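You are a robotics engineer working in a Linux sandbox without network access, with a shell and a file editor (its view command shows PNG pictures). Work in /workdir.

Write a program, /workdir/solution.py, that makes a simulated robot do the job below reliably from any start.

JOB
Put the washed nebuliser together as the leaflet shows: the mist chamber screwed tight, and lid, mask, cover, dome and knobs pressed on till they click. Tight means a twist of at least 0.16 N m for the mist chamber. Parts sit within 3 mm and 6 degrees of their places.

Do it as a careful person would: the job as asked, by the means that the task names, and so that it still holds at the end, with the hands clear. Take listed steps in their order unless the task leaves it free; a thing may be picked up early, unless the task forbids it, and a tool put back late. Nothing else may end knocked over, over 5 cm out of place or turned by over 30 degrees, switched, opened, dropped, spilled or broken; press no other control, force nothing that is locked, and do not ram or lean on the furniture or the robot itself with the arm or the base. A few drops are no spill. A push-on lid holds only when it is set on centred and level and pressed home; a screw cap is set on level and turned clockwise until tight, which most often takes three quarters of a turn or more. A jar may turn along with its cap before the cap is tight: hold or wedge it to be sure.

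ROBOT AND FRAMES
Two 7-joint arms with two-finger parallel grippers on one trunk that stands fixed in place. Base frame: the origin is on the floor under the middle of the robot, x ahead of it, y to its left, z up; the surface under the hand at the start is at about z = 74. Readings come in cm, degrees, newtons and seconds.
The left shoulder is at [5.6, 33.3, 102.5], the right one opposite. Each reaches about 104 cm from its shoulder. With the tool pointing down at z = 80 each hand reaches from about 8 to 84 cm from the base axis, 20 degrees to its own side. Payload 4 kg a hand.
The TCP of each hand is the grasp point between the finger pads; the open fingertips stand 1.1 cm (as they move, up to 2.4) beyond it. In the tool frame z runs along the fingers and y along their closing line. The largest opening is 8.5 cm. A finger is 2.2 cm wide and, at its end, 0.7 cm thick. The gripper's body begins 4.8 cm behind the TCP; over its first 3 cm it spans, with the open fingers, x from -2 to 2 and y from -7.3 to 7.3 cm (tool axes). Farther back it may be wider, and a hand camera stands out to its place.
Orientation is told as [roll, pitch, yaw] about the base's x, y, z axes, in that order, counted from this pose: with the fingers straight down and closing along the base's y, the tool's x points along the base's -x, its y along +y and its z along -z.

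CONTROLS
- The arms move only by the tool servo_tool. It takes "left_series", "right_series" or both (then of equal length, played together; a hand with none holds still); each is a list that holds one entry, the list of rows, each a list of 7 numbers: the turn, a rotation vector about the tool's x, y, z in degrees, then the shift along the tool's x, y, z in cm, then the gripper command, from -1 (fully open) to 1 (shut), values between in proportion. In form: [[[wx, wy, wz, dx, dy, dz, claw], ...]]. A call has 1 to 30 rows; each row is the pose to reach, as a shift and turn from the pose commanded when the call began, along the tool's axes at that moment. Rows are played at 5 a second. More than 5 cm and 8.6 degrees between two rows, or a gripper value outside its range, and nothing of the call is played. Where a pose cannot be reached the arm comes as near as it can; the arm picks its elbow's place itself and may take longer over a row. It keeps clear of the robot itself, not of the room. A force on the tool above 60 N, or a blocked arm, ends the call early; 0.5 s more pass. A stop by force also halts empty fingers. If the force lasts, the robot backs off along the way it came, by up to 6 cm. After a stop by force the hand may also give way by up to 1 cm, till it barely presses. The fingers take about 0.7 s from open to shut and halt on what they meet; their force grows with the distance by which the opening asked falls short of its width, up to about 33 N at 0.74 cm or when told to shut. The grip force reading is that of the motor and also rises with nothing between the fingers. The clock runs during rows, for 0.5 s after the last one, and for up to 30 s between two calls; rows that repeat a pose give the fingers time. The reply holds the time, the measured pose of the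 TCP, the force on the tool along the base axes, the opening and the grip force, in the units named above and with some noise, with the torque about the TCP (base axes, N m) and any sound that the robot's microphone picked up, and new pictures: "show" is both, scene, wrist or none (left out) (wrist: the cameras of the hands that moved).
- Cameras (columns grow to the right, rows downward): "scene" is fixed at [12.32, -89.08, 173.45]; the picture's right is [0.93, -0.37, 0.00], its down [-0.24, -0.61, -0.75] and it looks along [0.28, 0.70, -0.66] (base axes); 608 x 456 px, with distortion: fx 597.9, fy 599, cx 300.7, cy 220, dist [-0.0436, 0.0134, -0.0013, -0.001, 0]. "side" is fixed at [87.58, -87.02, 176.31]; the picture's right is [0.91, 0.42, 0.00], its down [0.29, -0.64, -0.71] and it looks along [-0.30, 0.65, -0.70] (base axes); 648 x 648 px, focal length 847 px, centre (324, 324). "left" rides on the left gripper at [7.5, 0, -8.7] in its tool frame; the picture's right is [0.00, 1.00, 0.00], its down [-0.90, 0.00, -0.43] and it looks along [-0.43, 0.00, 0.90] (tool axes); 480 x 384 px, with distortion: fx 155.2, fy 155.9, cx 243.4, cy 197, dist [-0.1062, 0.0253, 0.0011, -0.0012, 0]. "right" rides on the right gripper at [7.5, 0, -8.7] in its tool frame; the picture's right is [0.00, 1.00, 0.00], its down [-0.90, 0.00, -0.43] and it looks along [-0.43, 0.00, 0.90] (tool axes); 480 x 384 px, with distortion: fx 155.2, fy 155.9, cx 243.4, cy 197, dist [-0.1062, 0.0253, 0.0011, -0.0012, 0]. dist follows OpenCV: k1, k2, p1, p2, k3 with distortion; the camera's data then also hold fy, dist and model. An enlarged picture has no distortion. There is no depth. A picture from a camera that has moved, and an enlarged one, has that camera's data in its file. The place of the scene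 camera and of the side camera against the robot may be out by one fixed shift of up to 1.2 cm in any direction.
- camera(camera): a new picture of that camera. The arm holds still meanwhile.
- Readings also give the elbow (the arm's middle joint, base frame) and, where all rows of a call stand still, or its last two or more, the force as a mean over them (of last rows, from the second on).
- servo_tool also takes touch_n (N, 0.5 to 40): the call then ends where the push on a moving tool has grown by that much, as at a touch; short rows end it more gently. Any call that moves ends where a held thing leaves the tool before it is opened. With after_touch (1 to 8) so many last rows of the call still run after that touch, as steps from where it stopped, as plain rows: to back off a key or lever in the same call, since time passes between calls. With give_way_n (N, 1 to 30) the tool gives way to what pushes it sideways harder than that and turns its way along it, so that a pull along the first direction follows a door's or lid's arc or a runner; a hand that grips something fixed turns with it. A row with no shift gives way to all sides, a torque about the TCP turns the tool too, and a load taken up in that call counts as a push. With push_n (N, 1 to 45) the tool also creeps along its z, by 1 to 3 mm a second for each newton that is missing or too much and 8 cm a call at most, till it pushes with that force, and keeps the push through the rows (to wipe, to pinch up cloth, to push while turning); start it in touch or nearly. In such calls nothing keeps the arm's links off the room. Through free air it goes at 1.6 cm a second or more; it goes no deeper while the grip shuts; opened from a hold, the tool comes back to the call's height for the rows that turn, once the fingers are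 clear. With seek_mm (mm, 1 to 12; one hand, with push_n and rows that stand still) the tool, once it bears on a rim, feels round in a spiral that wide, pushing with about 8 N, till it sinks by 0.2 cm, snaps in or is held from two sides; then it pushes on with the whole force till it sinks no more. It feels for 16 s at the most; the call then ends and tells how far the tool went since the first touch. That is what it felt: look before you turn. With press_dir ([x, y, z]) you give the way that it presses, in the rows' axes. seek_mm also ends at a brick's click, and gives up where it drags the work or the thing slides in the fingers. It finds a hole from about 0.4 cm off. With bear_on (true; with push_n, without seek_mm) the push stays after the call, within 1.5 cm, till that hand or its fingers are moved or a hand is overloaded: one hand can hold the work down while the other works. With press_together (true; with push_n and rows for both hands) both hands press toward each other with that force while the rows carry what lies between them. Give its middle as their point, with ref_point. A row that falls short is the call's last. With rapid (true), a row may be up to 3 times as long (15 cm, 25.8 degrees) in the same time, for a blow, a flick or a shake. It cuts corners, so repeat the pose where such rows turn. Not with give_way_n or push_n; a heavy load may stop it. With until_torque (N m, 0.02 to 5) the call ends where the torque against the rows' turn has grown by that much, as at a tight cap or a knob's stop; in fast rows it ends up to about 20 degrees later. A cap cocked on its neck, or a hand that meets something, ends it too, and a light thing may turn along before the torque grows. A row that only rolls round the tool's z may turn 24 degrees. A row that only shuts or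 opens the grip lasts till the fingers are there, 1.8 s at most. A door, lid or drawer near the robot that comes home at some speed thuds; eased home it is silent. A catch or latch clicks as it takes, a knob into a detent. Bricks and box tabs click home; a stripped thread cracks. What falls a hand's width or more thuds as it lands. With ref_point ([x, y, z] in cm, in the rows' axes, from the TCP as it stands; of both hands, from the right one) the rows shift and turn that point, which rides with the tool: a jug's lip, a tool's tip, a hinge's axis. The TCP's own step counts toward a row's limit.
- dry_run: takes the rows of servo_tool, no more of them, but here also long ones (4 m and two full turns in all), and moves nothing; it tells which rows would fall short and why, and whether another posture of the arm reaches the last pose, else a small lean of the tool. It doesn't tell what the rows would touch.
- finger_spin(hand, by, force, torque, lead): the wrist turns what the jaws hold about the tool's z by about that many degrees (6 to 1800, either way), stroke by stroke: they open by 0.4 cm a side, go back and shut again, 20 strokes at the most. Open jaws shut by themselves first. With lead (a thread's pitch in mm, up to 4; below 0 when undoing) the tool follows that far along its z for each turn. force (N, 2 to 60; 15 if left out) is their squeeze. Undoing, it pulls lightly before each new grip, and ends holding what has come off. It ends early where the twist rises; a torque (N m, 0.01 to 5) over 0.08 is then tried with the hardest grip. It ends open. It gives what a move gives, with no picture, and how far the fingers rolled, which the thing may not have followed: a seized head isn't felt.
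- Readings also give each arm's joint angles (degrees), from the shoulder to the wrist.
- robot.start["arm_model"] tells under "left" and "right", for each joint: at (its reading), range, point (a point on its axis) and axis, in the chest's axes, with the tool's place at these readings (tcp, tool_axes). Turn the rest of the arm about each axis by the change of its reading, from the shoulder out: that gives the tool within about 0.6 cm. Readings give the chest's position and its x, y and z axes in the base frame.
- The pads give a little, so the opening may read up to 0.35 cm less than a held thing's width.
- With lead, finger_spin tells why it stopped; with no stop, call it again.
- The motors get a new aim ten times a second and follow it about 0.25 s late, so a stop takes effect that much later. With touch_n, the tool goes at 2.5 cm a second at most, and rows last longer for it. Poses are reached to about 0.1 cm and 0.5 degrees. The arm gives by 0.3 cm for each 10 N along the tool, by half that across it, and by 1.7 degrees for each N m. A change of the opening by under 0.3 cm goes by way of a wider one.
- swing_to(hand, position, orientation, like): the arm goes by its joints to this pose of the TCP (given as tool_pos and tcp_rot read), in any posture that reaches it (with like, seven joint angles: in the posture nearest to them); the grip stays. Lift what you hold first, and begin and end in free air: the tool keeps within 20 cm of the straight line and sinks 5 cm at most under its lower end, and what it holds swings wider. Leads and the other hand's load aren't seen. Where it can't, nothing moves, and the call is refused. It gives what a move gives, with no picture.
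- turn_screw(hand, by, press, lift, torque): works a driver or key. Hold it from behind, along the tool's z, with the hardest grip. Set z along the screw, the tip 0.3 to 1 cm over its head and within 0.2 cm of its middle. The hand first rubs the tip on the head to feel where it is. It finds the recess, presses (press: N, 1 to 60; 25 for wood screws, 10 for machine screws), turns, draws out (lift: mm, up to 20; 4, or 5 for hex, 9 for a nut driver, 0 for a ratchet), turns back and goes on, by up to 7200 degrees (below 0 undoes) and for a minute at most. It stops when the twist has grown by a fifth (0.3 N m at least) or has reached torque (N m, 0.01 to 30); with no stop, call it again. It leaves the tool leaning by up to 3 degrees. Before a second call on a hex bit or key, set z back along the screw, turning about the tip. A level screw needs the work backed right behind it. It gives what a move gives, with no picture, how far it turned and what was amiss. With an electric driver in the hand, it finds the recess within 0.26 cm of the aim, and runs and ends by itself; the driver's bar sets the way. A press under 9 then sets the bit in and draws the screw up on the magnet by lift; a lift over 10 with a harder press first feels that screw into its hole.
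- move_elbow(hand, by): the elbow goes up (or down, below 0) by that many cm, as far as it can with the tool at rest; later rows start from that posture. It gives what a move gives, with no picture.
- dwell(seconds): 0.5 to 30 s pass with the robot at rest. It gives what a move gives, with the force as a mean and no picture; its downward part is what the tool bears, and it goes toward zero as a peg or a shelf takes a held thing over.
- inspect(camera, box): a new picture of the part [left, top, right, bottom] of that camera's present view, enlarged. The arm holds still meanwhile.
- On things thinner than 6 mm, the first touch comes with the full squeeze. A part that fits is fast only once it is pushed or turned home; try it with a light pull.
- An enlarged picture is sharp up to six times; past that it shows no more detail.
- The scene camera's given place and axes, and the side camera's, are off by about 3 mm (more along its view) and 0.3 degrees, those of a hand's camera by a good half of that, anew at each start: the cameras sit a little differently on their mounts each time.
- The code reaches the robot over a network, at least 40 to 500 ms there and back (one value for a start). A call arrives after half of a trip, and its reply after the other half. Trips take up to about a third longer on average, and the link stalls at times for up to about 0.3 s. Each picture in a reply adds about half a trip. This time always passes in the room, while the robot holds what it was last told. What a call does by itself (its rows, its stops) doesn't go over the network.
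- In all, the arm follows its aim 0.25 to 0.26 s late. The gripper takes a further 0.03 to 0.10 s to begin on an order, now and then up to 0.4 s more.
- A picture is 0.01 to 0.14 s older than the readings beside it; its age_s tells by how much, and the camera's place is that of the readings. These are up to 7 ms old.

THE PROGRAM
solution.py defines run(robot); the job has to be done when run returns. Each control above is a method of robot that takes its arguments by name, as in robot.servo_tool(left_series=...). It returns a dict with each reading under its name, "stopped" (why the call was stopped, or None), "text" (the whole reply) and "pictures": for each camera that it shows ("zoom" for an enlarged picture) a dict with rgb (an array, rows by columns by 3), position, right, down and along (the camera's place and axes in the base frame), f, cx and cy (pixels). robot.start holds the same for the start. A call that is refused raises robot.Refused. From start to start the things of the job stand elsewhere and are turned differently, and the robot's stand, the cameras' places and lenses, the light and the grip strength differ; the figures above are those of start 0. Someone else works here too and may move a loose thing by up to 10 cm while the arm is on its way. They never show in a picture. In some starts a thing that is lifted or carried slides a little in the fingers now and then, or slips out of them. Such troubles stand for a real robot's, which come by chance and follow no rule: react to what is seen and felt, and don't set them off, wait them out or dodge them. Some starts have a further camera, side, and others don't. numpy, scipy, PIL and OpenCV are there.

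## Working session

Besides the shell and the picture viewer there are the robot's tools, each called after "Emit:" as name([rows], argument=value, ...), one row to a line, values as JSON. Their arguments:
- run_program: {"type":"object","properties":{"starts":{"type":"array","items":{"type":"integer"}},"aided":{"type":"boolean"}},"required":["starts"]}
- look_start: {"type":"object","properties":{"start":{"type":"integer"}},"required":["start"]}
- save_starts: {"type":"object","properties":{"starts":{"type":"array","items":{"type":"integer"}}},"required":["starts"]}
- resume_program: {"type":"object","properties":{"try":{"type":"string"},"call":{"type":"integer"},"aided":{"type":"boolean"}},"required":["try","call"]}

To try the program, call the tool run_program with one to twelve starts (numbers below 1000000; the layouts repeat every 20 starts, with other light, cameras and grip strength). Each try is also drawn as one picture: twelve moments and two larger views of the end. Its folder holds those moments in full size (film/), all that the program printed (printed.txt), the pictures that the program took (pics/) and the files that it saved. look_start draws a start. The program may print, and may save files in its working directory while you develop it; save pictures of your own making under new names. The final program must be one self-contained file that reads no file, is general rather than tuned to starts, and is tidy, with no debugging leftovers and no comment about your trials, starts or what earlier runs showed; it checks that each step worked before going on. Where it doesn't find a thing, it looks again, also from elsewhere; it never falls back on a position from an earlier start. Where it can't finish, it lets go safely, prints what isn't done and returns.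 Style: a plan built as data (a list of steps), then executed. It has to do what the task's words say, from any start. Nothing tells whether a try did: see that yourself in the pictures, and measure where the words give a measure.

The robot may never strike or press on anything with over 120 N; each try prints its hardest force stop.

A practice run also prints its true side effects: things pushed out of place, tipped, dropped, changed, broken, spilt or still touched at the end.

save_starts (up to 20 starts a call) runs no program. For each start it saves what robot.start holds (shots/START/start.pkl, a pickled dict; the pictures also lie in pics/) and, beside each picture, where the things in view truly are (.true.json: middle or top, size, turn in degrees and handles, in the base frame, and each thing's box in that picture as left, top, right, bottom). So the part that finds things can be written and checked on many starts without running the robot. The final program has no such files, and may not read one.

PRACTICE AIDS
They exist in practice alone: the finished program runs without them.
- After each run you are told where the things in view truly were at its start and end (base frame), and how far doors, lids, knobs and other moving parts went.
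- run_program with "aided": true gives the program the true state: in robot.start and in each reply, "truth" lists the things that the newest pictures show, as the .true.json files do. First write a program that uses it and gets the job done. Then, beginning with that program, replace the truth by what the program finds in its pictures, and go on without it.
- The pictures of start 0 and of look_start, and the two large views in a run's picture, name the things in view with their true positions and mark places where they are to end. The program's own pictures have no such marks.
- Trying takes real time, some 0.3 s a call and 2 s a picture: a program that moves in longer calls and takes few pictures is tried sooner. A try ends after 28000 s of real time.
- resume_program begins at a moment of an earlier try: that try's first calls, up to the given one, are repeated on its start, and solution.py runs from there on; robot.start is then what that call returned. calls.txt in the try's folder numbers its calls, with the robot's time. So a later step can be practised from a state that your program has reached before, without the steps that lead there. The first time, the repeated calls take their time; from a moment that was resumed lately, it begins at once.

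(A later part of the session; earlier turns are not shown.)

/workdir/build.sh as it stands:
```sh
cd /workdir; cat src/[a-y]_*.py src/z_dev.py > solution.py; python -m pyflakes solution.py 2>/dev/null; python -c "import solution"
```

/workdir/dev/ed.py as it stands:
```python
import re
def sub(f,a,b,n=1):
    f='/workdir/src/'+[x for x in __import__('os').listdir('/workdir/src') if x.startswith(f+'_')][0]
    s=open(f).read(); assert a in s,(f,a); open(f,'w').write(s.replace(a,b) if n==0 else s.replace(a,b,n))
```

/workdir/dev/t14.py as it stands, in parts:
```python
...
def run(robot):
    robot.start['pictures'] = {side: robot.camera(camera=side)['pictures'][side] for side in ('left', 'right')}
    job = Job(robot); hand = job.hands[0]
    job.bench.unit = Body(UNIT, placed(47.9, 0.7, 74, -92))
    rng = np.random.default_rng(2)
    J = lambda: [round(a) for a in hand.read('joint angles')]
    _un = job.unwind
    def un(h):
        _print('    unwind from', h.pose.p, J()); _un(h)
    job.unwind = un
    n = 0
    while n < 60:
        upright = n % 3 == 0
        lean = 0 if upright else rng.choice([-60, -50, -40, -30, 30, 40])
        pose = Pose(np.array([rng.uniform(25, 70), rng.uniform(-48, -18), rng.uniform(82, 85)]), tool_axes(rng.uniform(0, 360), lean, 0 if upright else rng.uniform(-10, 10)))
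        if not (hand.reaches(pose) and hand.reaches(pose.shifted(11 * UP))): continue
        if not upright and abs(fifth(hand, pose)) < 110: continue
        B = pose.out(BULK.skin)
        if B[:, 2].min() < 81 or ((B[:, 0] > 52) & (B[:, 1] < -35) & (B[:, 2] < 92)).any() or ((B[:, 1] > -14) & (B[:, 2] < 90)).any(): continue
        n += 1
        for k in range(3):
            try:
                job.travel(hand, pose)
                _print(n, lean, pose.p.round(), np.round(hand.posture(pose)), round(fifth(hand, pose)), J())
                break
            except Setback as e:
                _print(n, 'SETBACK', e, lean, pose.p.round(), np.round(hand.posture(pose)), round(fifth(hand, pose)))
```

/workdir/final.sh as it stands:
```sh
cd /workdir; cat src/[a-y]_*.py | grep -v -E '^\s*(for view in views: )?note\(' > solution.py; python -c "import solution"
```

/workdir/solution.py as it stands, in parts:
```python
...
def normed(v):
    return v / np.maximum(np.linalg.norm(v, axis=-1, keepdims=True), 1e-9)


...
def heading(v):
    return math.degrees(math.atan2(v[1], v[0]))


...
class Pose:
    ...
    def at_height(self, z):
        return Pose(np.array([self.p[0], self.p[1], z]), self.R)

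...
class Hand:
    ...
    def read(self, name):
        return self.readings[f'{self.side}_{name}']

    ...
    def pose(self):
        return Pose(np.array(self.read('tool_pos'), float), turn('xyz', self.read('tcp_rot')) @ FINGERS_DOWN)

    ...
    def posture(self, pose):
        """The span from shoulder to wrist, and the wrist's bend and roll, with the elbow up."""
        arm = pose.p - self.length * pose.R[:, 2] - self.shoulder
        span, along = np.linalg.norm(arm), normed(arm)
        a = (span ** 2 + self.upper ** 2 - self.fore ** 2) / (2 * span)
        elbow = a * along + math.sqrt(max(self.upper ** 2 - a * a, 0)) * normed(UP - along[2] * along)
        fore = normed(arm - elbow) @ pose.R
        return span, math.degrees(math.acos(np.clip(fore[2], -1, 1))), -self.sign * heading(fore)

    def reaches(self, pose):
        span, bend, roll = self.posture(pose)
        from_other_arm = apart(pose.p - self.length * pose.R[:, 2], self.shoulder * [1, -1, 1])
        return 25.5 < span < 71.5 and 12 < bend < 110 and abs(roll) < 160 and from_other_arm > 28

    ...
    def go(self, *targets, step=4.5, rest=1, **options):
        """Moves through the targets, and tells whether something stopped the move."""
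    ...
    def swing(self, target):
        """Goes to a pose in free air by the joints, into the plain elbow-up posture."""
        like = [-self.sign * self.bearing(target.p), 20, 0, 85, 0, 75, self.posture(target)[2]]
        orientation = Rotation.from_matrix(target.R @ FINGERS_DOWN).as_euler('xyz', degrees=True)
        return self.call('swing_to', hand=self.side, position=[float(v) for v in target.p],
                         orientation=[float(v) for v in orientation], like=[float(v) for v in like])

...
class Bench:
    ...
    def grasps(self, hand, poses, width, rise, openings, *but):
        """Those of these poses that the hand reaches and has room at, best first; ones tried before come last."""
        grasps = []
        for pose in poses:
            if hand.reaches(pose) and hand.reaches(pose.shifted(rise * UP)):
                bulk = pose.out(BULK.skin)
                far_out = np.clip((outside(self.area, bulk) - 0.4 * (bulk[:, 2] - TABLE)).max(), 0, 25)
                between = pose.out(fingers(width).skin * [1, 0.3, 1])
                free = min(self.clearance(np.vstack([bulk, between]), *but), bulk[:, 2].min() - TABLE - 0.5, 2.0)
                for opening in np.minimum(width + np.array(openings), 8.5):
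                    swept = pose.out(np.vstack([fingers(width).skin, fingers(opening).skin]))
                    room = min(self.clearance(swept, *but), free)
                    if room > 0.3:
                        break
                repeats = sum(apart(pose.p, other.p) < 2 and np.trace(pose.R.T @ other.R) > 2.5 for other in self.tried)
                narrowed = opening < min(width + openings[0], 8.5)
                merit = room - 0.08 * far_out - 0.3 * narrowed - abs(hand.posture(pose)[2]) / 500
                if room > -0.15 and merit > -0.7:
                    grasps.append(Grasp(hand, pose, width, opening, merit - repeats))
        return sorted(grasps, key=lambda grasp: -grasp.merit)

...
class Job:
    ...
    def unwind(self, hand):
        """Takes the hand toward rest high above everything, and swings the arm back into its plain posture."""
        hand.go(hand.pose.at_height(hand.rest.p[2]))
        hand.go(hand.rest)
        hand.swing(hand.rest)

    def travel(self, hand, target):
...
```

```bash
cd /workdir && cat runs/040_start93/printed.txt
```

```text
    unwind from [ 50.41 -22.92  83.19] [54, 56, 75, 143, 59, -70, 121]
1 SETBACK a call was refused (it found no way there; nothing moved) 0 [ 37. -39.  84.] [  34.   32. -136.] 0
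    unwind from [ 38.03 -50.06 103.95] [30, 44, 109, 100, 139, -95, -10]
1 0 [ 37. -39.  84.] [  34.   32. -136.] 0 [7, 21, 23, 128, -15, 34, -119]
2 -30 [ 47. -27.  83.] [ 27.  17. 155.] 152 [-11, 28, -17, 139, 0, -16, 5]
3 -40 [ 55. -32.  83.] [  32.   30. -156.] -128 [33, 36, 23, 132, -33, -22, 1]
    unwind from [ 54.62 -31.67  82.9 ] [33, 36, 23, 132, -33, -22, 1]
4 0 [ 50. -29.  83.] [ 46.  42. 158.] 0 [-6, 34, -17, 104, 14, 43, 145]
5 40 [ 60. -25.  83.] [36. 25. 36.] -135 [56, 48, 55, 125, 43, -24, 115]
    unwind from [ 59.78 -24.69  83.18] [56, 48, 55, 125, 43, -24, 115]
6 30 [ 46. -24.  83.] [27. 17. 19.] -153 [47, 28, 40, 142, 37, -19, 134]
7 0 [ 33. -22.  82.] [ 31.  26. -88.] 0 [57, 26, 46, 134, -36, 33, -48]
8 30 [ 47. -32.  83.] [28. 19. 22.] -125 [51, 36, 53, 139, 52, -17, 94]
9 30 [ 48. -24.  84.] [ 29.  12. -20.] 143 [-28, 35, -49, 134, -61, -21, -97]
    unwind from [ 48.27 -23.53  84.21] [-28, 35, -49, 134, -61, -21, -97]
10 0 [ 44. -29.  85.] [ 40.  39. 131.] 0 [-6, 27, -16, 115, 11, 39, 120]
11 30 [ 46. -31.  84.] [ 28.  20. -16.] 114 [4, 24, 19, 139, -106, 28, -24]
12 40 [ 52. -20.  83.] [30. 31. -9.] 136 [12, 34, 14, 136, -129, 37, -18]
13 0 [ 41. -38.  85.] [ 38.  37. 138.] 0 [-13, 24, -6, 119, 4, 37, 134]
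14 40 [ 49. -22.  85.] [26. 33.  7.] 153 [12, 29, 11, 143, -146, 36, -1]
15 -50 [ 63. -21.  85.] [ 40.  38. 158.] 114 [17, 46, 33, 117, -114, 58, 147]
16 0 [ 28. -42.  84.] [27. 27. 29.] 0 [28, 21, 65, 141, -34, 34, 71]
17 30 [ 47. -39.  84.] [28. 17.  5.] -141 [16, 26, 22, 140, -3, -13, 148]
18 40 [ 48. -35.  83.] [ 28.  37. -26.] 113 [-44, 37, -23, 137, 56, -25, 167]
    unwind from [ 48.35 -35.42  82.85] [-44, 37, -23, 137, 56, -25, 167]
19 0 [ 40. -33.  82.] [ 36.  30. 105.] 0 [-7, 26, -9, 124, 8, 30, 98]
20 -30 [ 49. -41.  83.] [  30.   15. -149.] -126 [14, 28, 22, 135, -11, -8, -14]
21 40 [ 55. -23.  84.] [32. 25. -9.] 150 [32, 37, 38, 133, 53, -40, 141]
    unwind from [ 55.28 -22.58  84.21] [32, 37, 38, 133, 53, -40, 141]
22 0 [ 55. -23.  82.] [  51.   47. -156.] 0 [31, 42, 31, 95, -27, 50, -133]
23 30 [ 48. -25.  83.] [ 29.  16. -32.] 142 [15, 26, 14, 138, -128, 21, -46]
24 40 [ 62. -21.  85.] [ 39.  20. -45.] 122 [5, 36, 3, 118, -122, 22, -46]
25 0 [ 37. -40.  83.] [34. 29. -8.] 0 [-9, 23, 5, 128, -4, 29, -4]
26 -30 [ 47. -43.  84.] [ 29.  17. 136.] 127 [-52, 31, -38, 136, -25, -11, 36]
27 30 [ 51. -38.  83.] [31. 14. 28.] -128 [-22, 33, -30, 131, -70, -29, -130]
    unwind from [ 51.11 -38.1   82.75] [-22, 33, -30, 131, -70, -29, -130]
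28 0 [ 36. -30.  84.] [ 33.  30. -77.] 0 [9, 21, 4, 130, -3, 30, -73]
29 -30 [ 46. -27.  82.] [  27.   21. -148.] -132 [59, 38, 56, 141, 49, -21, -67]
    unwind from [ 46.41 -27.55  82.46] [59, 38, 56, 141, 49, -21, -67]
30 -30 [ 46. -26.  85.] [  28.   14. -158.] -136 [34, 23, 21, 140, -3, -11, -19]
31 0 [ 35. -41.  85.] [33. 32. 38.] 0 [-11, 18, 6, 130, -3, 31, 42]
32 30 [ 47. -21.  82.] [29. 16. 15.] -160 [49, 32, 39, 138, 44, -20, 128]
    unwind from [ 47.48 -21.17  82.6 ] [49, 32, 39, 138, 44, -20, 128]
33 30 [ 46. -45.  84.] [ 29.  18. -49.] 112 [-18, 25, 15, 137, -106, 24, -56]
34 0 [ 40. -40.  85.] [ 37.  36. -84.] 0 [1, 24, 18, 122, -12, 37, -72]
35 30 [ 48. -32.  84.] [29. 16. 38.] -117 [-2, 25, -18, 136, 108, 23, 48]
    unwind from [ 51.31 -43.21  88.04] [-56, 30, -41, 132, 176, 10, 175]
36 SETBACK the hand fell short -40 [ 52. -46.  85.] [ 31.  30. 146.] 119
36 -40 [ 52. -46.  85.] [ 31.  30. 146.] 119 [-77, 57, -69, 131, -56, -27, 95]
    unwind from [ 51.86 -45.84  84.81] [-77, 57, -69, 131, -56, -27, 95]
37 0 [ 30. -28.  82.] [  27.   21. -160.] 0 [7, 18, -5, 141, 4, 21, -164]
38 40 [ 48. -28.  84.] [ 26.  35. -21.] 125 [-55, 50, -62, 141, -31, -25, -108]
    unwind from [ 47.5  -27.43  84.11] [-55, 50, -62, 141, -31, -25, -108]
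39 30 [ 49. -45.  83.] [ 30.  12. -18.] 155 [-53, 35, -45, 134, -58, -22, -110]
    unwind from [ 48.6  -45.4   83.56] [-53, 35, -45, 134, -58, -22, -110]
40 0 [ 42. -25.  83.] [ 38.  34. 160.] 0 [-2, 29, -20, 119, 16, 35, 144]
41 30 [ 44. -40.  83.] [27. 24. 40.] -112 [54, 43, 68, 142, 67, -20, 85]
    unwind from [ 43.77 -39.83  82.94] [54, 43, 68, 142, 67, -20, 85]
42 -40 [ 60. -21.  83.] [ 39.  27. 158.] 112 [-35, 54, -53, 117, -53, -14, 114]
43 0 [ 55. -21.  84.] [52. 49. 35.] 0 [30, 40, 26, 93, -21, 52, 53]
44 -30 [ 45. -46.  83.] [ 29.  19. 146.] 116 [-28, 26, 4, 138, -113, 20, 143]
45 -30 [ 48. -32.  83.] [ 28.  18. 155.] 144 [3, 27, 13, 140, -130, 22, 141]
46 0 [ 35. -20.  82.] [  34.   28. -106.] 0 [-5, 30, -40, 127, -146, -34, 38]
    unwind from [ 34.69 -19.62  82.28] [-5, 30, -40, 127, -146, -34, 38]
47 40 [ 48. -38.  84.] [27. 35.  3.] -120 [10, 31, -5, 140, 119, 38, 5]
48 40 [ 65. -20.  84.] [ 41.  19. -17.] 130 [-18, 45, -34, 113, 152, 12, 72]
    unwind from [ 61.12 -25.25  88.03] [-2, 33, -9, 98, 176, -32, 175]
49 SETBACK the hand fell short 0 [ 58. -30.  84.] [ 54.  52. 108.] 0
49 0 [ 58. -30.  84.] [ 54.  52. 108.] 0 [-2, 41, -8, 87, 7, 52, 103]
50 -40 [ 60. -26.  84.] [  36.   25. -141.] -128 [38, 38, 27, 124, -19, -15, -1]
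51 40 [ 57. -30.  83.] [36. 30. 19.] -111 [58, 49, 57, 126, 46, -13, 73]
52 0 [ 44. -26.  84.] [  41.   39. -135.] 0 [54, 43, 68, 115, -48, 57, -86]
53 -30 [ 48. -47.  84.] [ 31.  13. 147.] 122 [-53, 31, -35, 132, -42, -10, 70]
54 30 [ 43. -26.  84.] [26. 22. 35.] -110 [-11, 35, -53, 140, -80, -49, -133]
    unwind from [ 42.88 -25.69  83.96] [-11, 35, -53, 140, -80, -49, -133]
55 0 [ 46. -25.  85.] [ 43.  41. 132.] 0 [-1, 30, -18, 110, 13, 42, 120]
56 -40 [ 51. -23.  84.] [ 30.  31. 155.] 129 [-43, 49, -59, 134, -37, -24, 73]
    unwind from [ 51.32 -22.58  84.1 ] [-43, 49, -59, 134, -37, -24, 73]
57 -30 [ 47. -34.  84.] [  26.   15. -157.] -161 [8, 23, 9, 141, -6, -14, 9]
58 0 [ 62. -21.  82.] [  58.   56. -141.] 0 [37, 56, 51, 78, -44, 67, -111]
59 -30 [ 49. -21.  84.] [ 31.  12. 154.] 126 [-14, 29, -29, 132, -27, -8, 58]
60 30 [ 48. -34.  82.] [29. 20. 36.] -129 [44, 36, 49, 138, 43, -16, 119]
```

```bash
cd /workdir && python - <<'EOF'
exec(open('/workdir/dev/ed.py').read())
sub('g', '''        """Takes the hand toward rest high above everything, and swings the arm back into its plain posture."""
        hand.go(hand.pose.at_height(hand.rest.p[2]))
        hand.go(hand.rest)
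        hand.swing(hand.rest)
''', '''        """Lifts the hand above everything, and swings it to rest with the arm back in its plain posture."""
        hand.go(hand.pose.at_height(hand.rest.p[2]))
        try:
            hand.swing(hand.rest)
        except Setback:
            hand.go(hand.rest)
            hand.swing(hand.rest)
''')
sub('e', '''"""The span from shoulder to wrist, and the wrist's bend and roll, with the elbow up."""''', '''"""The span from shoulder to wrist, and the wrist's bend (below 0: backward) and roll, with the elbow up."""''')
sub('e', '''        fore = normed(arm - elbow) @ pose.R
        return span, math.degrees(math.acos(np.clip(fore[2], -1, 1))), -self.sign * heading(fore)
''', '''        upper, fore = elbow @ pose.R, normed(arm - elbow) @ pose.R
        bend = math.copysign(math.degrees(math.acos(np.clip(fore[2], -1, 1))), upper @ fore * fore[2] - upper[2])
        return span, bend, -self.sign * heading(fore)
''')
sub('e', "12 < bend < 110", "12 < abs(bend) < 110")
sub('f', '''                merit = room - 0.08 * far_out - 0.3 * narrowed - abs(hand.posture(pose)[2]) / 500
''', '''                _, bend, roll = hand.posture(pose)
                merit = room - 0.08 * far_out - 0.3 * narrowed - 0.6 * (bend < 0) - abs(roll) / 500
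''')
EOF
grep -n "posture(" src/*.py; sed -i 's/default_rng(2)/default_rng(3)/; s/while n < 60/while n < 45/' dev/t14.py; sh build.sh; cat dev/t14.py >> solution.py; python -c "import solution"; cat dev/t6.py
```

```text
src/e_hand.py:90:    def posture(self, pose):
src/e_hand.py:101:        span, bend, roll = self.posture(pose)
src/e_hand.py:124:                ways.append((np.unwrap([roll] + [self.posture(pose)[2] for pose in leg], period=360)[-1], leg))
src/e_hand.py:183:        like = [-self.sign * self.bearing(target.p), 20, 0, 85, 0, 75, self.posture(target)[2]]
src/e_hand.py:209:        while self.posture(pose)[0] > 71:
src/e_hand.py:211:        while self.posture(pose)[0] < 33:
src/f_bench.py:146:                _, bend, roll = hand.posture(pose)
src/f_bench.py:188:            if any(27 < other.posture(Pose(spot + 4 * UP, FINGERS_DOWN))[0] < 68 for other in placers):

import random
ATTEMPTS = 6
def run(robot):
    _insp = robot.inspect
    def insp(**a):
        r = _insp(**a); _T['truth'] = r.get('truth'); return r
    robot.inspect = insp
    job = Job(robot); insist(job.survey)
    rng = random.Random(int(job.bench.unit.pose.p[0] * 1000)); todo = {s for s in PLAN if rng.random() < DROP_SHARE}
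    line_up = job.line_up
    def dropping_line_up(hand, step):
        play = hand.play
        def dropping(rows, **o):
            if step in todo and len(rows) > 3:
                todo.remove(step); k = rng.randint(1, len(rows) - 1); wide = 1 - 2 * min(8.5, hand.width + 1.2) / 8.5
                rows = [[*r[:6], wide if i >= k else r[6]] for i, r in enumerate(rows)]
                play(rows, **o); play([[0] * 6 + [wide]] * 2)
                _w('!! DROP', step.part.name, k, len(rows))
                return play([[0] * 6 + [1]] * 2)
            return play(rows, **o)
        hand.play = dropping
        try: return line_up(hand, step)
        finally: hand.play = play
    job.line_up = dropping_line_up
    try:
        for step in PLAN:
            if step.onto is not UNIT and not any(b.kind is step.onto for b in job.bench.mounted.values()): continue
            if not job.complete(step):
                print('FAILED', step.part.name); insist(job.finish)
        insist(job.look_over); [job.complete(s) for s in job.to_do()]; insist(job.finish)
    except Exception: _w('!!', traceback.format_exc()); raise
    finally: pickle.dump(_LOG, open('notes.pkl', 'wb'))
DROP_SHARE = 0.4
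```

Emit:
resume_program(try="034_start93", call=254)

```text
start 93: the program ran to its end; ended at 1012 s after 151 calls; force stops 0; side effects: none; picture: runs/041_start93/film.png
truly, at the start (base frame, cm): nebuliser unit middle [47.9, 0.7, 78.6], turned -92.0 degrees; tank seal middle [57.9, 22.5, 74.7], turned 95.0 degrees; solution cup middle [64.7, 37.6, 75.8], turned 9.0 degrees; splash guard middle [41.0, -16.6, 75.6], turned 140.0 degrees; air duct middle [63.4, 5.0, 76.0], turned -93.0 degrees; air filter middle [48.6, -16.5, 75.0], turned -55.0 degrees; water float middle [58.9, -10.0, 75.2], turned 137.0 degrees; mist chamber middle [30.6, 26.1, 77.7], turned -160.0 degrees; chamber lid middle [49.6, 40.0, 75.7], turned -155.0 degrees; round face mask middle [47.3, 19.6, 76.7], turned -55.0 degrees; filter cover middle [39.6, -29.6, 75.2], turned -107.0 degrees; float dome middle [61.0, -27.1, 75.7], turned 41.0 degrees; control knob middle [36.4, 6.5, 74.9], turned 45.0 degrees; control knob middle [63.6, -5.6, 74.9], turned 161.0 degrees
truly, at the end (base frame, cm): nebuliser unit middle [47.9, 0.7, 78.6], turned -92.0 degrees; tank seal middle [49.0, 6.8, 83.4], turned 60.0 degrees; solution cup middle [51.6, 30.3, 75.8], turned 139.0 degrees; splash guard middle [41.0, -16.6, 75.6], turned 140.0 degrees; air duct middle [52.9, -0.4, 83.0], turned -92.0 degrees; water float middle [47.4, -0.5, 82.2], turned -178.0 degrees; mist chamber middle [30.6, 26.1, 77.7], turned -160.0 degrees; chamber lid middle [49.6, 40.0, 75.7], turned -155.0 degrees; round face mask middle [47.3, 19.6, 76.7], turned -55.0 degrees; filter cover middle [51.2, -7.8, 82.3], turned -137.0 degrees; float dome middle [47.4, -0.5, 82.8], turned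 40.0 degrees; control knob middle [43.2, -2.7, 81.9], turned -150.0 degrees; control knob middle [43.6, -7.9, 81.9], turned 136.0 degrees; black plug middle [49.6, -51.0, 74.7], turned -90.0 degrees; battery pack middle [65.0, -47.0, 80.8], turned -90.0 degrees; black lead middle [36.7, -54.0, 74.3]
22 0 [ 36. -33.  85.] [33. 32. 14.] 0 [47, 30, 65, 132, -41, 43, 61]
23 40 [ 50. -44.  83.] [ 30. -33. -17.] 123 [9, 49, 62, 136, -109, 72, -40]
24 40 [ 51. -24.  85.] [ 30. -32.   7.] -116 [74, 46, 64, 136, -140, 18, -102]
    unwind from [ 45.21 -27.28  88.06] [49, 18, 38, 132, -176, -14, -174]
25 SETBACK the hand fell short 0 [ 37. -31.  84.] [  34.   30. -158.] 0
25 0 [ 37. -31.  84.] [  34.   30. -158.] 0 [18, 22, 19, 129, -13, 31, -144]
26 30 [ 45. -45.  83.] [ 28. -20. -20.] 119 [-69, 40, -53, 137, -55, -17, -80]
27 30 [ 47. -38.  83.] [ 28. -19.  -2.] 135 [-56, 40, -54, 138, -50, -23, -83]
    unwind from [ 47.14 -38.31  83.2 ] [-56, 40, -54, 138, -50, -23, -83]
28 0 [ 36. -40.  85.] [34. 33. 29.] 0 [-10, 20, 4, 128, -2, 32, 31]
29 -40 [ 56. -20.  84.] [ 34. -28. 143.] 124 [-34, 49, -52, 126, -32, -18, 63]
30 -40 [ 66. -23.  84.] [  43.  -18. -135.] -113 [10, 41, -11, 110, -71, -24, 53]
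    unwind from [ 66.35 -23.06  83.56] [10, 41, -11, 110, -71, -24, 53]
31 0 [ 39. -40.  82.] [  36.   30. -147.] 0 [7, 27, 26, 125, -22, 32, -124]
32 -30 [ 49. -47.  83.] [ 32. -17. 134.] 112 [-51, 33, -30, 130, -4, -6, 30]
    unwind from [ 46.58 -34.45  86.09] [-26, 77, -95, 138, -79, -117, -176]
33 SETBACK the hand fell short -40 [ 46. -34.  85.] [  26.  -36. -156.] -111
33 -40 [ 46. -34.  85.] [  26.  -36. -156.] -111 [69, 46, 68, 143, 37, -16, -82]
34 0 [ 44. -27.  84.] [41. 38. 54.] 0 [-11, 31, -29, 114, 22, 41, 32]
35 -40 [ 64. -22.  85.] [ 41. -17. 138.] 122 [-13, 39, -23, 114, 8, -8, 14]
36 30 [ 48. -47.  83.] [ 31. -18. -51.] 113 [-67, 41, -54, 132, -64, -18, -93]
37 0 [ 38. -32.  84.] [ 34.  32. 158.] 0 [-43, 38, -65, 125, 49, 48, 106]
38 30 [ 43. -38.  82.] [ 26. -24.  21.] -121 [-20, 34, -38, 141, 107, 42, 36]
    unwind from [ 51.98 -21.65  84.42] [-36, 42, -46, 131, 176, 13, 174]
39 SETBACK the hand fell short -40 [ 52. -22.  84.] [ 31. -32. 149.] 119
39 -40 [ 52. -22.  84.] [ 31. -32. 149.] 119 [-47, 57, -66, 130, -52, -25, 95]
    unwind from [ 52.21 -21.86  83.42] [-47, 57, -66, 130, -52, -25, 95]
40 0 [ 51. -22.  85.] [ 48.  46. -27.] 0 [23, 34, 15, 100, -12, 47, -16]
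41 40 [ 53. -37.  84.] [ 29. -31. -21.] 142 [-2, 33, 21, 137, -130, 39, -35]
42 -40 [ 58. -21.  83.] [ 35. -26. 149.] 129 [28, 41, 38, 126, -116, 46, 127]
43 0 [ 47. -21.  83.] [ 44.  41. 117.] 0 [42, 35, 38, 109, -30, 46, 146]
44 -40 [ 55. -23.  85.] [  33.  -27. -147.] -122 [70, 50, 66, 130, -124, 24, 87]
45 30 [ 48. -29.  85.] [ 28. -15. -18.] 128 [-2, 23, 1, 138, -126, 15, -20]
```

```bash
cd /workdir && head -32 runs/041_start93/printed.txt; grep -c unwind runs/041_start93/printed.txt; grep SETB runs/041_start93/printed.txt; grep -c swing runs/041_start93/log.txt
```

```text
    unwind from [ 50.41 -22.92  83.19] [54, 56, 75, 143, 59, -70, 121]
1 0 [ 29. -41.  84.] [27. 27. 49.] 0 [-19, 14, 1, 139, -1, 27, 50]
2 30 [ 46. -33.  84.] [ 27. -18. -29.] 131 [0, 24, 14, 142, -122, 23, -39]
    unwind from [ 67.08 -28.69  87.97] [27, 37, 24, 118, -176, 18, -175]
3 SETBACK the hand fell short -50 [ 70. -28.  82.] [  41.  -32. -159.] -149
3 -50 [ 70. -28.  82.] [  41.  -32. -159.] -149 [24, 47, 17, 114, -16, -26, -1]
    unwind from [ 69.93 -27.68  82.34] [24, 47, 17, 114, -16, -26, -1]
4 0 [ 28. -26.  84.] [26. 25. 73.] 0 [1, 14, -19, 141, 10, 26, 63]
5 30 [ 46. -39.  84.] [ 26. -16.   4.] -162 [31, 30, 49, 143, 51, -24, 114]
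    unwind from [ 45.64 -39.51  83.68] [31, 30, 49, 143, 51, -24, 114]
6 30 [ 46. -31.  85.] [ 26. -16.  -4.] 142 [3, 22, 10, 142, -132, 20, -13]
7 0 [ 41. -26.  83.] [  37.   33. -119.] 0 [-31, 44, -65, 120, -126, -52, 7]
    unwind from [ 40.72 -25.94  83.02] [-31, 44, -65, 120, -126, -52, 7]
8 40 [ 52. -25.  83.] [ 30. -32. -12.] 128 [-3, 34, 4, 134, -126, 34, -14]
    unwind from [ 44.25 -43.63  87.88] [25, 18, 38, 139, -176, 1, -174]
9 SETBACK the hand fell short -30 [ 43. -45.  82.] [  26.  -23. -150.] -133
9 -30 [ 43. -45.  82.] [  26.  -23. -150.] -133 [24, 32, 40, 143, 14, -17, -32]
10 0 [ 28. -40.  84.] [27. 26. 51.] 0 [-17, 14, 2, 141, 0, 26, 52]
11 30 [ 44. -22.  83.] [ 27. -23.   3.] -121 [26, 26, -7, 141, 117, 26, 6]
    unwind from [ 46.8  -37.33  88.05] [-28, 18, -20, 136, 176, 2, 174]
12 SETBACK the hand fell short -30 [ 47. -39.  84.] [ 28. -16. 156.] 139
12 -30 [ 47. -39.  84.] [ 28. -16. 156.] 139 [-49, 33, -44, 138, -43, -17, 63]
13 0 [ 32. -30.  82.] [ 28.  23. -30.] 0 [39, 22, 40, 139, -32, 28, 6]
14 30 [ 45. -40.  83.] [ 26. -18. -11.] 161 [28, 36, 61, 144, -113, 43, -60]
15 40 [ 50. -27.  85.] [ 26. -32. -14.] 150 [35, 38, 55, 144, -121, 55, -47]
16 0 [ 67. -26.  83.] [  62.   63. -141.] 0 [29, 60, 54, 66, -46, 75, -114]
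17 40 [ 51. -45.  84.] [ 27. -31.   3.] 157 [16, 42, 57, 141, -124, 56, -36]
18 -30 [ 49. -42.  84.] [ 31. -15. 141.] 112 [26, 44, 72, 134, -97, 58, 122]
19 0 [ 41. -39.  85.] [38. 36. 96.] 0 [38, 40, 72, 122, -49, 55, 149]
20 30 [ 43. -22.  83.] [ 26. -22.   8.] -125 [52, 28, 30, 142, -16, -13, 149]
21 30 [ 47. -24.  84.] [ 29. -18.  48.] -113 [53, 28, 36, 138, 0, -7, 159]
22 0 [ 36. -33.  85.] [33. 32. 14.] 0 [47, 30, 65, 132, -41, 43, 61]
13
3 SETBACK the hand fell short -50 [ 70. -28.  82.] [  41.  -32. -159.] -149
9 SETBACK the hand fell short -30 [ 43. -45.  82.] [  26.  -23. -150.] -133
12 SETBACK the hand fell short -30 [ 47. -39.  84.] [ 28. -16. 156.] 139
25 SETBACK the hand fell short 0 [ 37. -31.  84.] [  34.   30. -158.] 0
33 SETBACK the hand fell short -40 [ 46. -34.  85.] [  26.  -36. -156.] -111
39 SETBACK the hand fell short -40 [ 52. -22.  84.] [ 31. -32. 149.] 119
13
```

```bash
cd /workdir && sh build.sh && cat dev/t6.py >> solution.py && sed -i 's/^ATTEMPTS = 6$/ATTEMPTS = 12/' solution.py && python -c "import solution"; cat dev/sum.py
```

```text
import sys,glob,re
for d in sorted(glob.glob(f'/workdir/runs/{sys.argv[1]}*')):
    print('==',d.split('/')[-1]); row=''
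    for l in open(d+'/log.txt'):
        l=l.rstrip()
        z=lambda: re.findall(r'\[([^\]]*)\]',l)[-1].split()[-1]
        if re.match(r'#\[\d+\] pick',l):
            row+=' | '+l.split()[3][:5]
        elif re.match(r'#\[\d+\] grip',l) and float(l.split()[2])<0.6: row+=' g'+l.split()[2]
        elif re.match(r'#\[\d+\] hold',l):
            a=re.findall(r'\(([\d.]+), array\(\[(.*?)\]\), ([\d.]+)\)',l); s,o,t=a['SLID' in l]; o=[float(v) for v in o.split(',')]
            if float(s)<.6 or abs(o[2])>.12 or float(t)>2 or 'SLID' in l: row+=f" H{l.split()[0][1:]}{s},{o[0]},{o[2]},{t}"+'S'*('SLID' in l)
        elif re.match(r'#\[\d+\] base',l) and float(l.split()[2])<0.6: row+=' b'+l.split()[2]
        elif re.match(r'#\[\d+\] check',l) and (float(l.split()[2])<0.7 or abs(float(z()))>.12): row+=' c'+l.split()[2]+','+z()
        elif l.startswith('#    touch'): row+=' t'+z()
        elif l.startswith('#    press'): row+=' P'+l.split()[2]+':'+z()
        elif l.startswith('#    seek'): row+=' SEEK'+z()
        elif l.startswith('#    spin'): row+=' spin'+l.split()[2]+':'+z()
        elif l.startswith('!!'): row+=' <'+l[3:50].split(':')[-1].strip()[:22]+'>'
    print(row)
```

Emit:
run_program(starts=[93,2,4,18])

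```text
start 93: the program ran to its end; ended at 2571 s after 1065 calls; force stops 0; side effects: none; picture: runs/042_start93/film.png
truly, at the start (base frame, cm): nebuliser unit middle [47.9, 0.7, 78.6], turned -92.0 degrees; tank seal middle [57.9, 22.5, 74.7], turned 95.0 degrees; solution cup middle [64.7, 37.6, 75.8], turned 9.0 degrees; splash guard middle [41.0, -16.6, 75.6], turned 140.0 degrees; air duct middle [63.4, 5.0, 76.0], turned -93.0 degrees; air filter middle [48.6, -16.5, 75.0], turned -55.0 degrees; water float middle [58.9, -10.0, 75.2], turned 137.0 degrees; mist chamber middle [30.6, 26.1, 77.7], turned -160.0 degrees; chamber lid middle [49.6, 40.0, 75.7], turned -155.0 degrees; round face mask middle [47.3, 19.6, 76.7], turned -55.0 degrees; filter cover middle [39.6, -29.6, 75.2], turned -107.0 degrees; float dome middle [61.0, -27.1, 75.7], turned 41.0 degrees; control knob middle [36.4, 6.5, 74.9], turned 45.0 degrees; control knob middle [63.6, -5.6, 74.9], turned 161.0 degrees
truly, at the end (base frame, cm): nebuliser unit middle [48.4, 1.1, 78.6], turned -94.0 degrees; tank seal middle [49.7, 7.2, 83.1], turned 64.0 degrees; solution cup middle [49.7, 7.2, 83.4], turned -131.0 degrees; splash guard middle [49.7, 7.2, 88.7], turned -166.0 degrees; air duct middle [53.4, -0.2, 83.0], turned -94.0 degrees; air filter middle [51.4, -7.5, 82.0], turned -99.0 degrees; water float middle [47.9, -0.1, 82.2], turned -50.0 degrees; mist chamber middle [49.7, 7.2, 85.6], turned -36.0 degrees; chamber lid middle [49.7, 7.2, 90.3], turned 161.0 degrees; round face mask middle [49.7, 7.2, 92.5], turned 38.0 degrees; filter cover middle [51.4, -7.6, 82.3], turned -67.0 degrees; float dome middle [47.9, -0.1, 82.7], turned 39.0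 degrees; control knob middle [43.6, -2.2, 81.9], turned -152.0 degrees; control knob middle [43.8, -7.4, 81.9], turned 143.0 degrees; thumb nut middle [36.5, 49.0, 74.8], turned 90.0 degrees; thumb nut middle [36.5, 55.0, 74.8], turned 90.0 degrees
truly, parts that move: monitor switch turns from -10 (shut) to 10 (open) degrees: -10 at the start, -10 to -10 on the way, -10 at the end
[7] water float: it left the fingers
[24] filter cover: it is not where it was seen
[28] filter cover: it left the fingers
[79] air duct: it left the fingers
[85] air duct: a finger came down on something
[91] air duct: a finger came down on something
[97] air duct: a finger came down on something
[103] air duct: a finger came down on something
[109] air duct: a finger came down on something
[115] air duct: a finger came down on something
[127] air duct: it is not where it was seen
[133] air duct: it is not where it was seen
[140] air duct: the hand fell short
[157] solution cup: it left the fingers
[183] mist chamber: it did not go in
[189] splash guard: it left the fingers
[195] splash guard: a finger came down on something
[207] splash guard: a finger came down on something
[214] splash guard: it left the fingers
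[220] splash guard: a finger came down on something
[243] face mask: it left the fingers
[250] face mask: it left the fingers

start 2: the program ran to its end; ended at 1291 s after 597 calls; force stops 0; side effects: none; picture: runs/042_start2/film.png
truly, at the start (base frame, cm): nebuliser unit middle [55.1, 0.4, 78.6], turned -80.0 degrees; tank seal middle [42.3, 19.6, 74.7], turned 32.0 degrees; solution cup middle [35.2, 9.1, 75.8], turned 21.0 degrees; splash guard middle [50.5, 31.1, 75.6], turned 21.0 degrees; air duct middle [69.1, 12.4, 76.0], turned 84.0 degrees; air filter middle [37.1, -24.0, 75.0], turned 25.0 degrees; water float middle [47.4, -25.4, 75.2], turned 108.0 degrees; mist chamber middle [52.3, 42.0, 77.7], turned -152.0 degrees; chamber lid middle [52.8, 18.8, 75.7], turned 141.0 degrees; round face mask middle [40.8, 30.8, 76.7], turned 97.0 degrees; filter cover middle [72.9, -23.4, 75.2], turned 167.0 degrees; float dome middle [47.5, -20.8, 75.7], turned -85.0 degrees; control knob middle [53.0, -22.1, 74.9], turned 141.0 degrees; control knob middle [41.4, 2.6, 74.9], turned 83.0 degrees; battery pack middle [70.0, -47.0, 80.8], turned -90.0 degrees; black plug middle [54.6, -51.0, 74.7], turned -90.0 degrees
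truly, at the end (base frame, cm): nebuliser unit middle [54.5, 1.8, 78.6], turned -81.0 degrees; tank seal middle [54.4, 8.0, 83.1], turned -154.0 degrees; solution cup middle [54.3, 8.1, 83.4], turned 37.0 degrees; splash guard middle [54.2, 8.1, 88.7], turned -9.0 degrees; air duct middle [59.6, 1.7, 83.0], turned -81.0 degrees; air filter middle [59.3, -5.9, 82.0], turned 45.0 degrees; water float middle [54.2, 0.6, 82.2], turned 52.0 degrees; mist chamber middle [54.3, 8.0, 85.6], turned -11.0 degrees; chamber lid middle [54.4, 8.0, 90.3], turned 57.0 degrees; round face mask middle [54.4, 8.0, 92.5], turned 117.0 degrees; filter cover middle [59.3, -6.0, 82.3], turned 112.0 degrees; float dome middle [54.3, 0.5, 82.7], turned -109.0 degrees; control knob middle [50.5, -2.5, 81.9], turned 157.0 degrees; control knob middle [51.8, -7.5, 81.9], turned -98.0 degrees; thumb nut middle [41.5, 49.0, 74.8], turned 90.0 degrees; thumb nut middle [41.5, 55.0, 74.8], turned 90.0 degrees
truly, parts that move: monitor switch turns from -10 (shut) to 10 (open) degrees: -10 at the start, -10 to -10 on the way, -10 at the end
[12] filter cover: it left the fingers
[24] float dome: it left the fingers
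[41] control knob: it left the fingers
[59] air duct: it left the fingers
[71] tank seal: it left the fingers
[88] mist chamber: it left the fingers
[126] mist chamber: its place is not where it was
[137] chamber lid: it left the fingers
[149] face mask: it left the fingers

start 4: the program ran to its end; ended at 1515 s after 709 calls; force stops 0; side effects: none; picture: runs/042_start4/film.png
truly, at the start (base frame, cm): nebuliser unit middle [54.0, -2.0, 78.6], turned -90.0 degrees; tank seal middle [48.4, 31.3, 74.7], turned 180.0 degrees; solution cup middle [40.8, -2.8, 75.8], turned 39.0 degrees; splash guard middle [66.3, 27.4, 75.6], turned 46.0 degrees; air duct middle [37.6, -12.5, 76.0], turned 133.0 degrees; air filter middle [50.5, -19.8, 75.0], turned -161.0 degrees; water float middle [48.5, -24.8, 75.2], turned -149.0 degrees; mist chamber middle [67.7, 17.7, 77.7], turned -127.0 degrees; chamber lid middle [67.7, -12.3, 75.7], turned -60.0 degrees; round face mask middle [45.0, 15.5, 76.7], turned 74.0 degrees; filter cover middle [58.0, -32.6, 75.2], turned -28.0 degrees; float dome middle [58.1, -21.2, 75.7], turned -55.0 degrees; control knob middle [35.2, -25.5, 74.9], turned -11.0 degrees; control knob middle [34.2, -2.4, 74.9], turned -119.0 degrees; clamp bar middle [57.0, 43.5, 74.6], turned -90.0 degrees; thumb nut middle [41.5, 44.0, 74.8], turned 90.0 degrees
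truly, at the end (base frame, cm): nebuliser unit middle [54.0, -2.0, 78.6], turned -90.0 degrees; tank seal middle [54.9, 4.2, 83.1], turned -151.0 degrees; solution cup middle [55.0, 4.2, 83.4], turned -138.0 degrees; splash guard middle [54.8, 4.3, 88.7], turned 60.0 degrees; air duct middle [59.1, -2.9, 83.0], turned -90.0 degrees; air filter middle [57.5, -10.4, 82.0], turned 86.0 degrees; water float middle [53.7, -3.1, 82.2], turned -67.0 degrees; mist chamber middle [54.9, 4.2, 85.6], turned -29.0 degrees; chamber lid middle [54.9, 4.2, 90.3], turned -53.0 degrees; round face mask middle [54.9, 4.2, 92.5], turned 89.0 degrees; filter cover middle [57.6, -10.4, 82.3], turned -29.0 degrees; float dome middle [53.6, -3.2, 82.7], turned 18.0 degrees; control knob middle [49.4, -5.5, 81.9], turned -36.0 degrees; control knob middle [50.0, -10.7, 81.9], turned 29.0 degrees; thumb nut middle [41.5, 50.0, 74.8], turned 90.0 degrees; thumb nut middle [41.5, 44.0, 74.8], turned 90.0 degrees
[2] air filter: it left the fingers
[14] water float: it left the fingers
[48] control knob: it left the fingers
[60] control knob: it left the fingers
[90] air duct: the fingers did not shut on it
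[93] air duct: it is not where it was seen
[105] air duct: it is not where it was seen
[133] mist chamber: it left the fingers
[164] splash guard: it left the fingers

start 18: the program ran to its end; ended at 1218 s after 564 calls; force stops 0; side effects: none; picture: runs/042_start18/film.png
truly, at the start (base frame, cm): nebuliser unit middle [44.2, 7.1, 78.6], turned -97.0 degrees; tank seal middle [30.5, -1.1, 74.7], turned 24.0 degrees; solution cup middle [58.4, 31.7, 75.8], turned 54.0 degrees; splash guard middle [35.3, 38.8, 75.6], turned 18.0 degrees; air duct middle [41.0, -35.5, 76.0], turned -3.0 degrees; air filter middle [31.6, -9.6, 75.0], turned -94.0 degrees; water float middle [69.3, -29.7, 75.2], turned -33.0 degrees; mist chamber middle [58.1, 20.1, 77.7], turned -23.0 degrees; chamber lid middle [29.6, 17.2, 75.7], turned -123.0 degrees; round face mask middle [30.6, 29.6, 76.7], turned 11.0 degrees; filter cover middle [56.4, -25.3, 75.2], turned -95.0 degrees; float dome middle [32.7, -19.8, 75.7], turned 68.0 degrees; control knob middle [54.8, -8.7, 74.9], turned 69.0 degrees; control knob middle [56.6, 1.0, 74.9], turned -22.0 degrees; nebuliser leaflet middle [74.0, 0.0, 87.3], turned -90.0 degrees; clamp bar middle [47.0, 48.5, 74.6], turned -90.0 degrees
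truly, at the end (base frame, cm): nebuliser unit middle [44.2, 7.1, 78.6], turned -97.0 degrees; tank seal middle [45.8, 13.1, 83.1], turned 151.0 degrees; solution cup middle [45.8, 13.1, 83.4], turned -47.0 degrees; splash guard middle [45.7, 13.0, 88.7], turned -26.0 degrees; air duct middle [49.1, 5.6, 83.0], turned 83.0 degrees; air filter middle [46.7, -1.7, 82.0], turned -95.0 degrees; water float middle [43.7, 6.0, 82.2], turned -49.0 degrees; mist chamber middle [45.8, 13.1, 85.6], turned 22.0 degrees; chamber lid middle [45.8, 13.1, 90.3], turned -123.0 degrees; round face mask middle [45.8, 13.1, 92.5], turned -4.0 degrees; filter cover middle [46.7, -1.7, 82.3], turned -65.0 degrees; float dome middle [43.6, 5.9, 82.7], turned 88.0 degrees; control knob middle [39.1, -1.1, 81.9], turned 97.0 degrees; control knob middle [39.2, 4.1, 81.9], turned 24.0 degrees; thumb nut middle [31.5, 49.0, 74.8], turned 90.0 degrees; black plug middle [44.6, -51.0, 74.7], turned -90.0 degrees
[22] control knob: it left the fingers
[56] tank seal: it left the fingers
[63] tank seal: it left the fingers
[75] solution cup: it left the fingers
[87] solution cup: it is not where it was seen
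[99] mist chamber: it left the fingers
```

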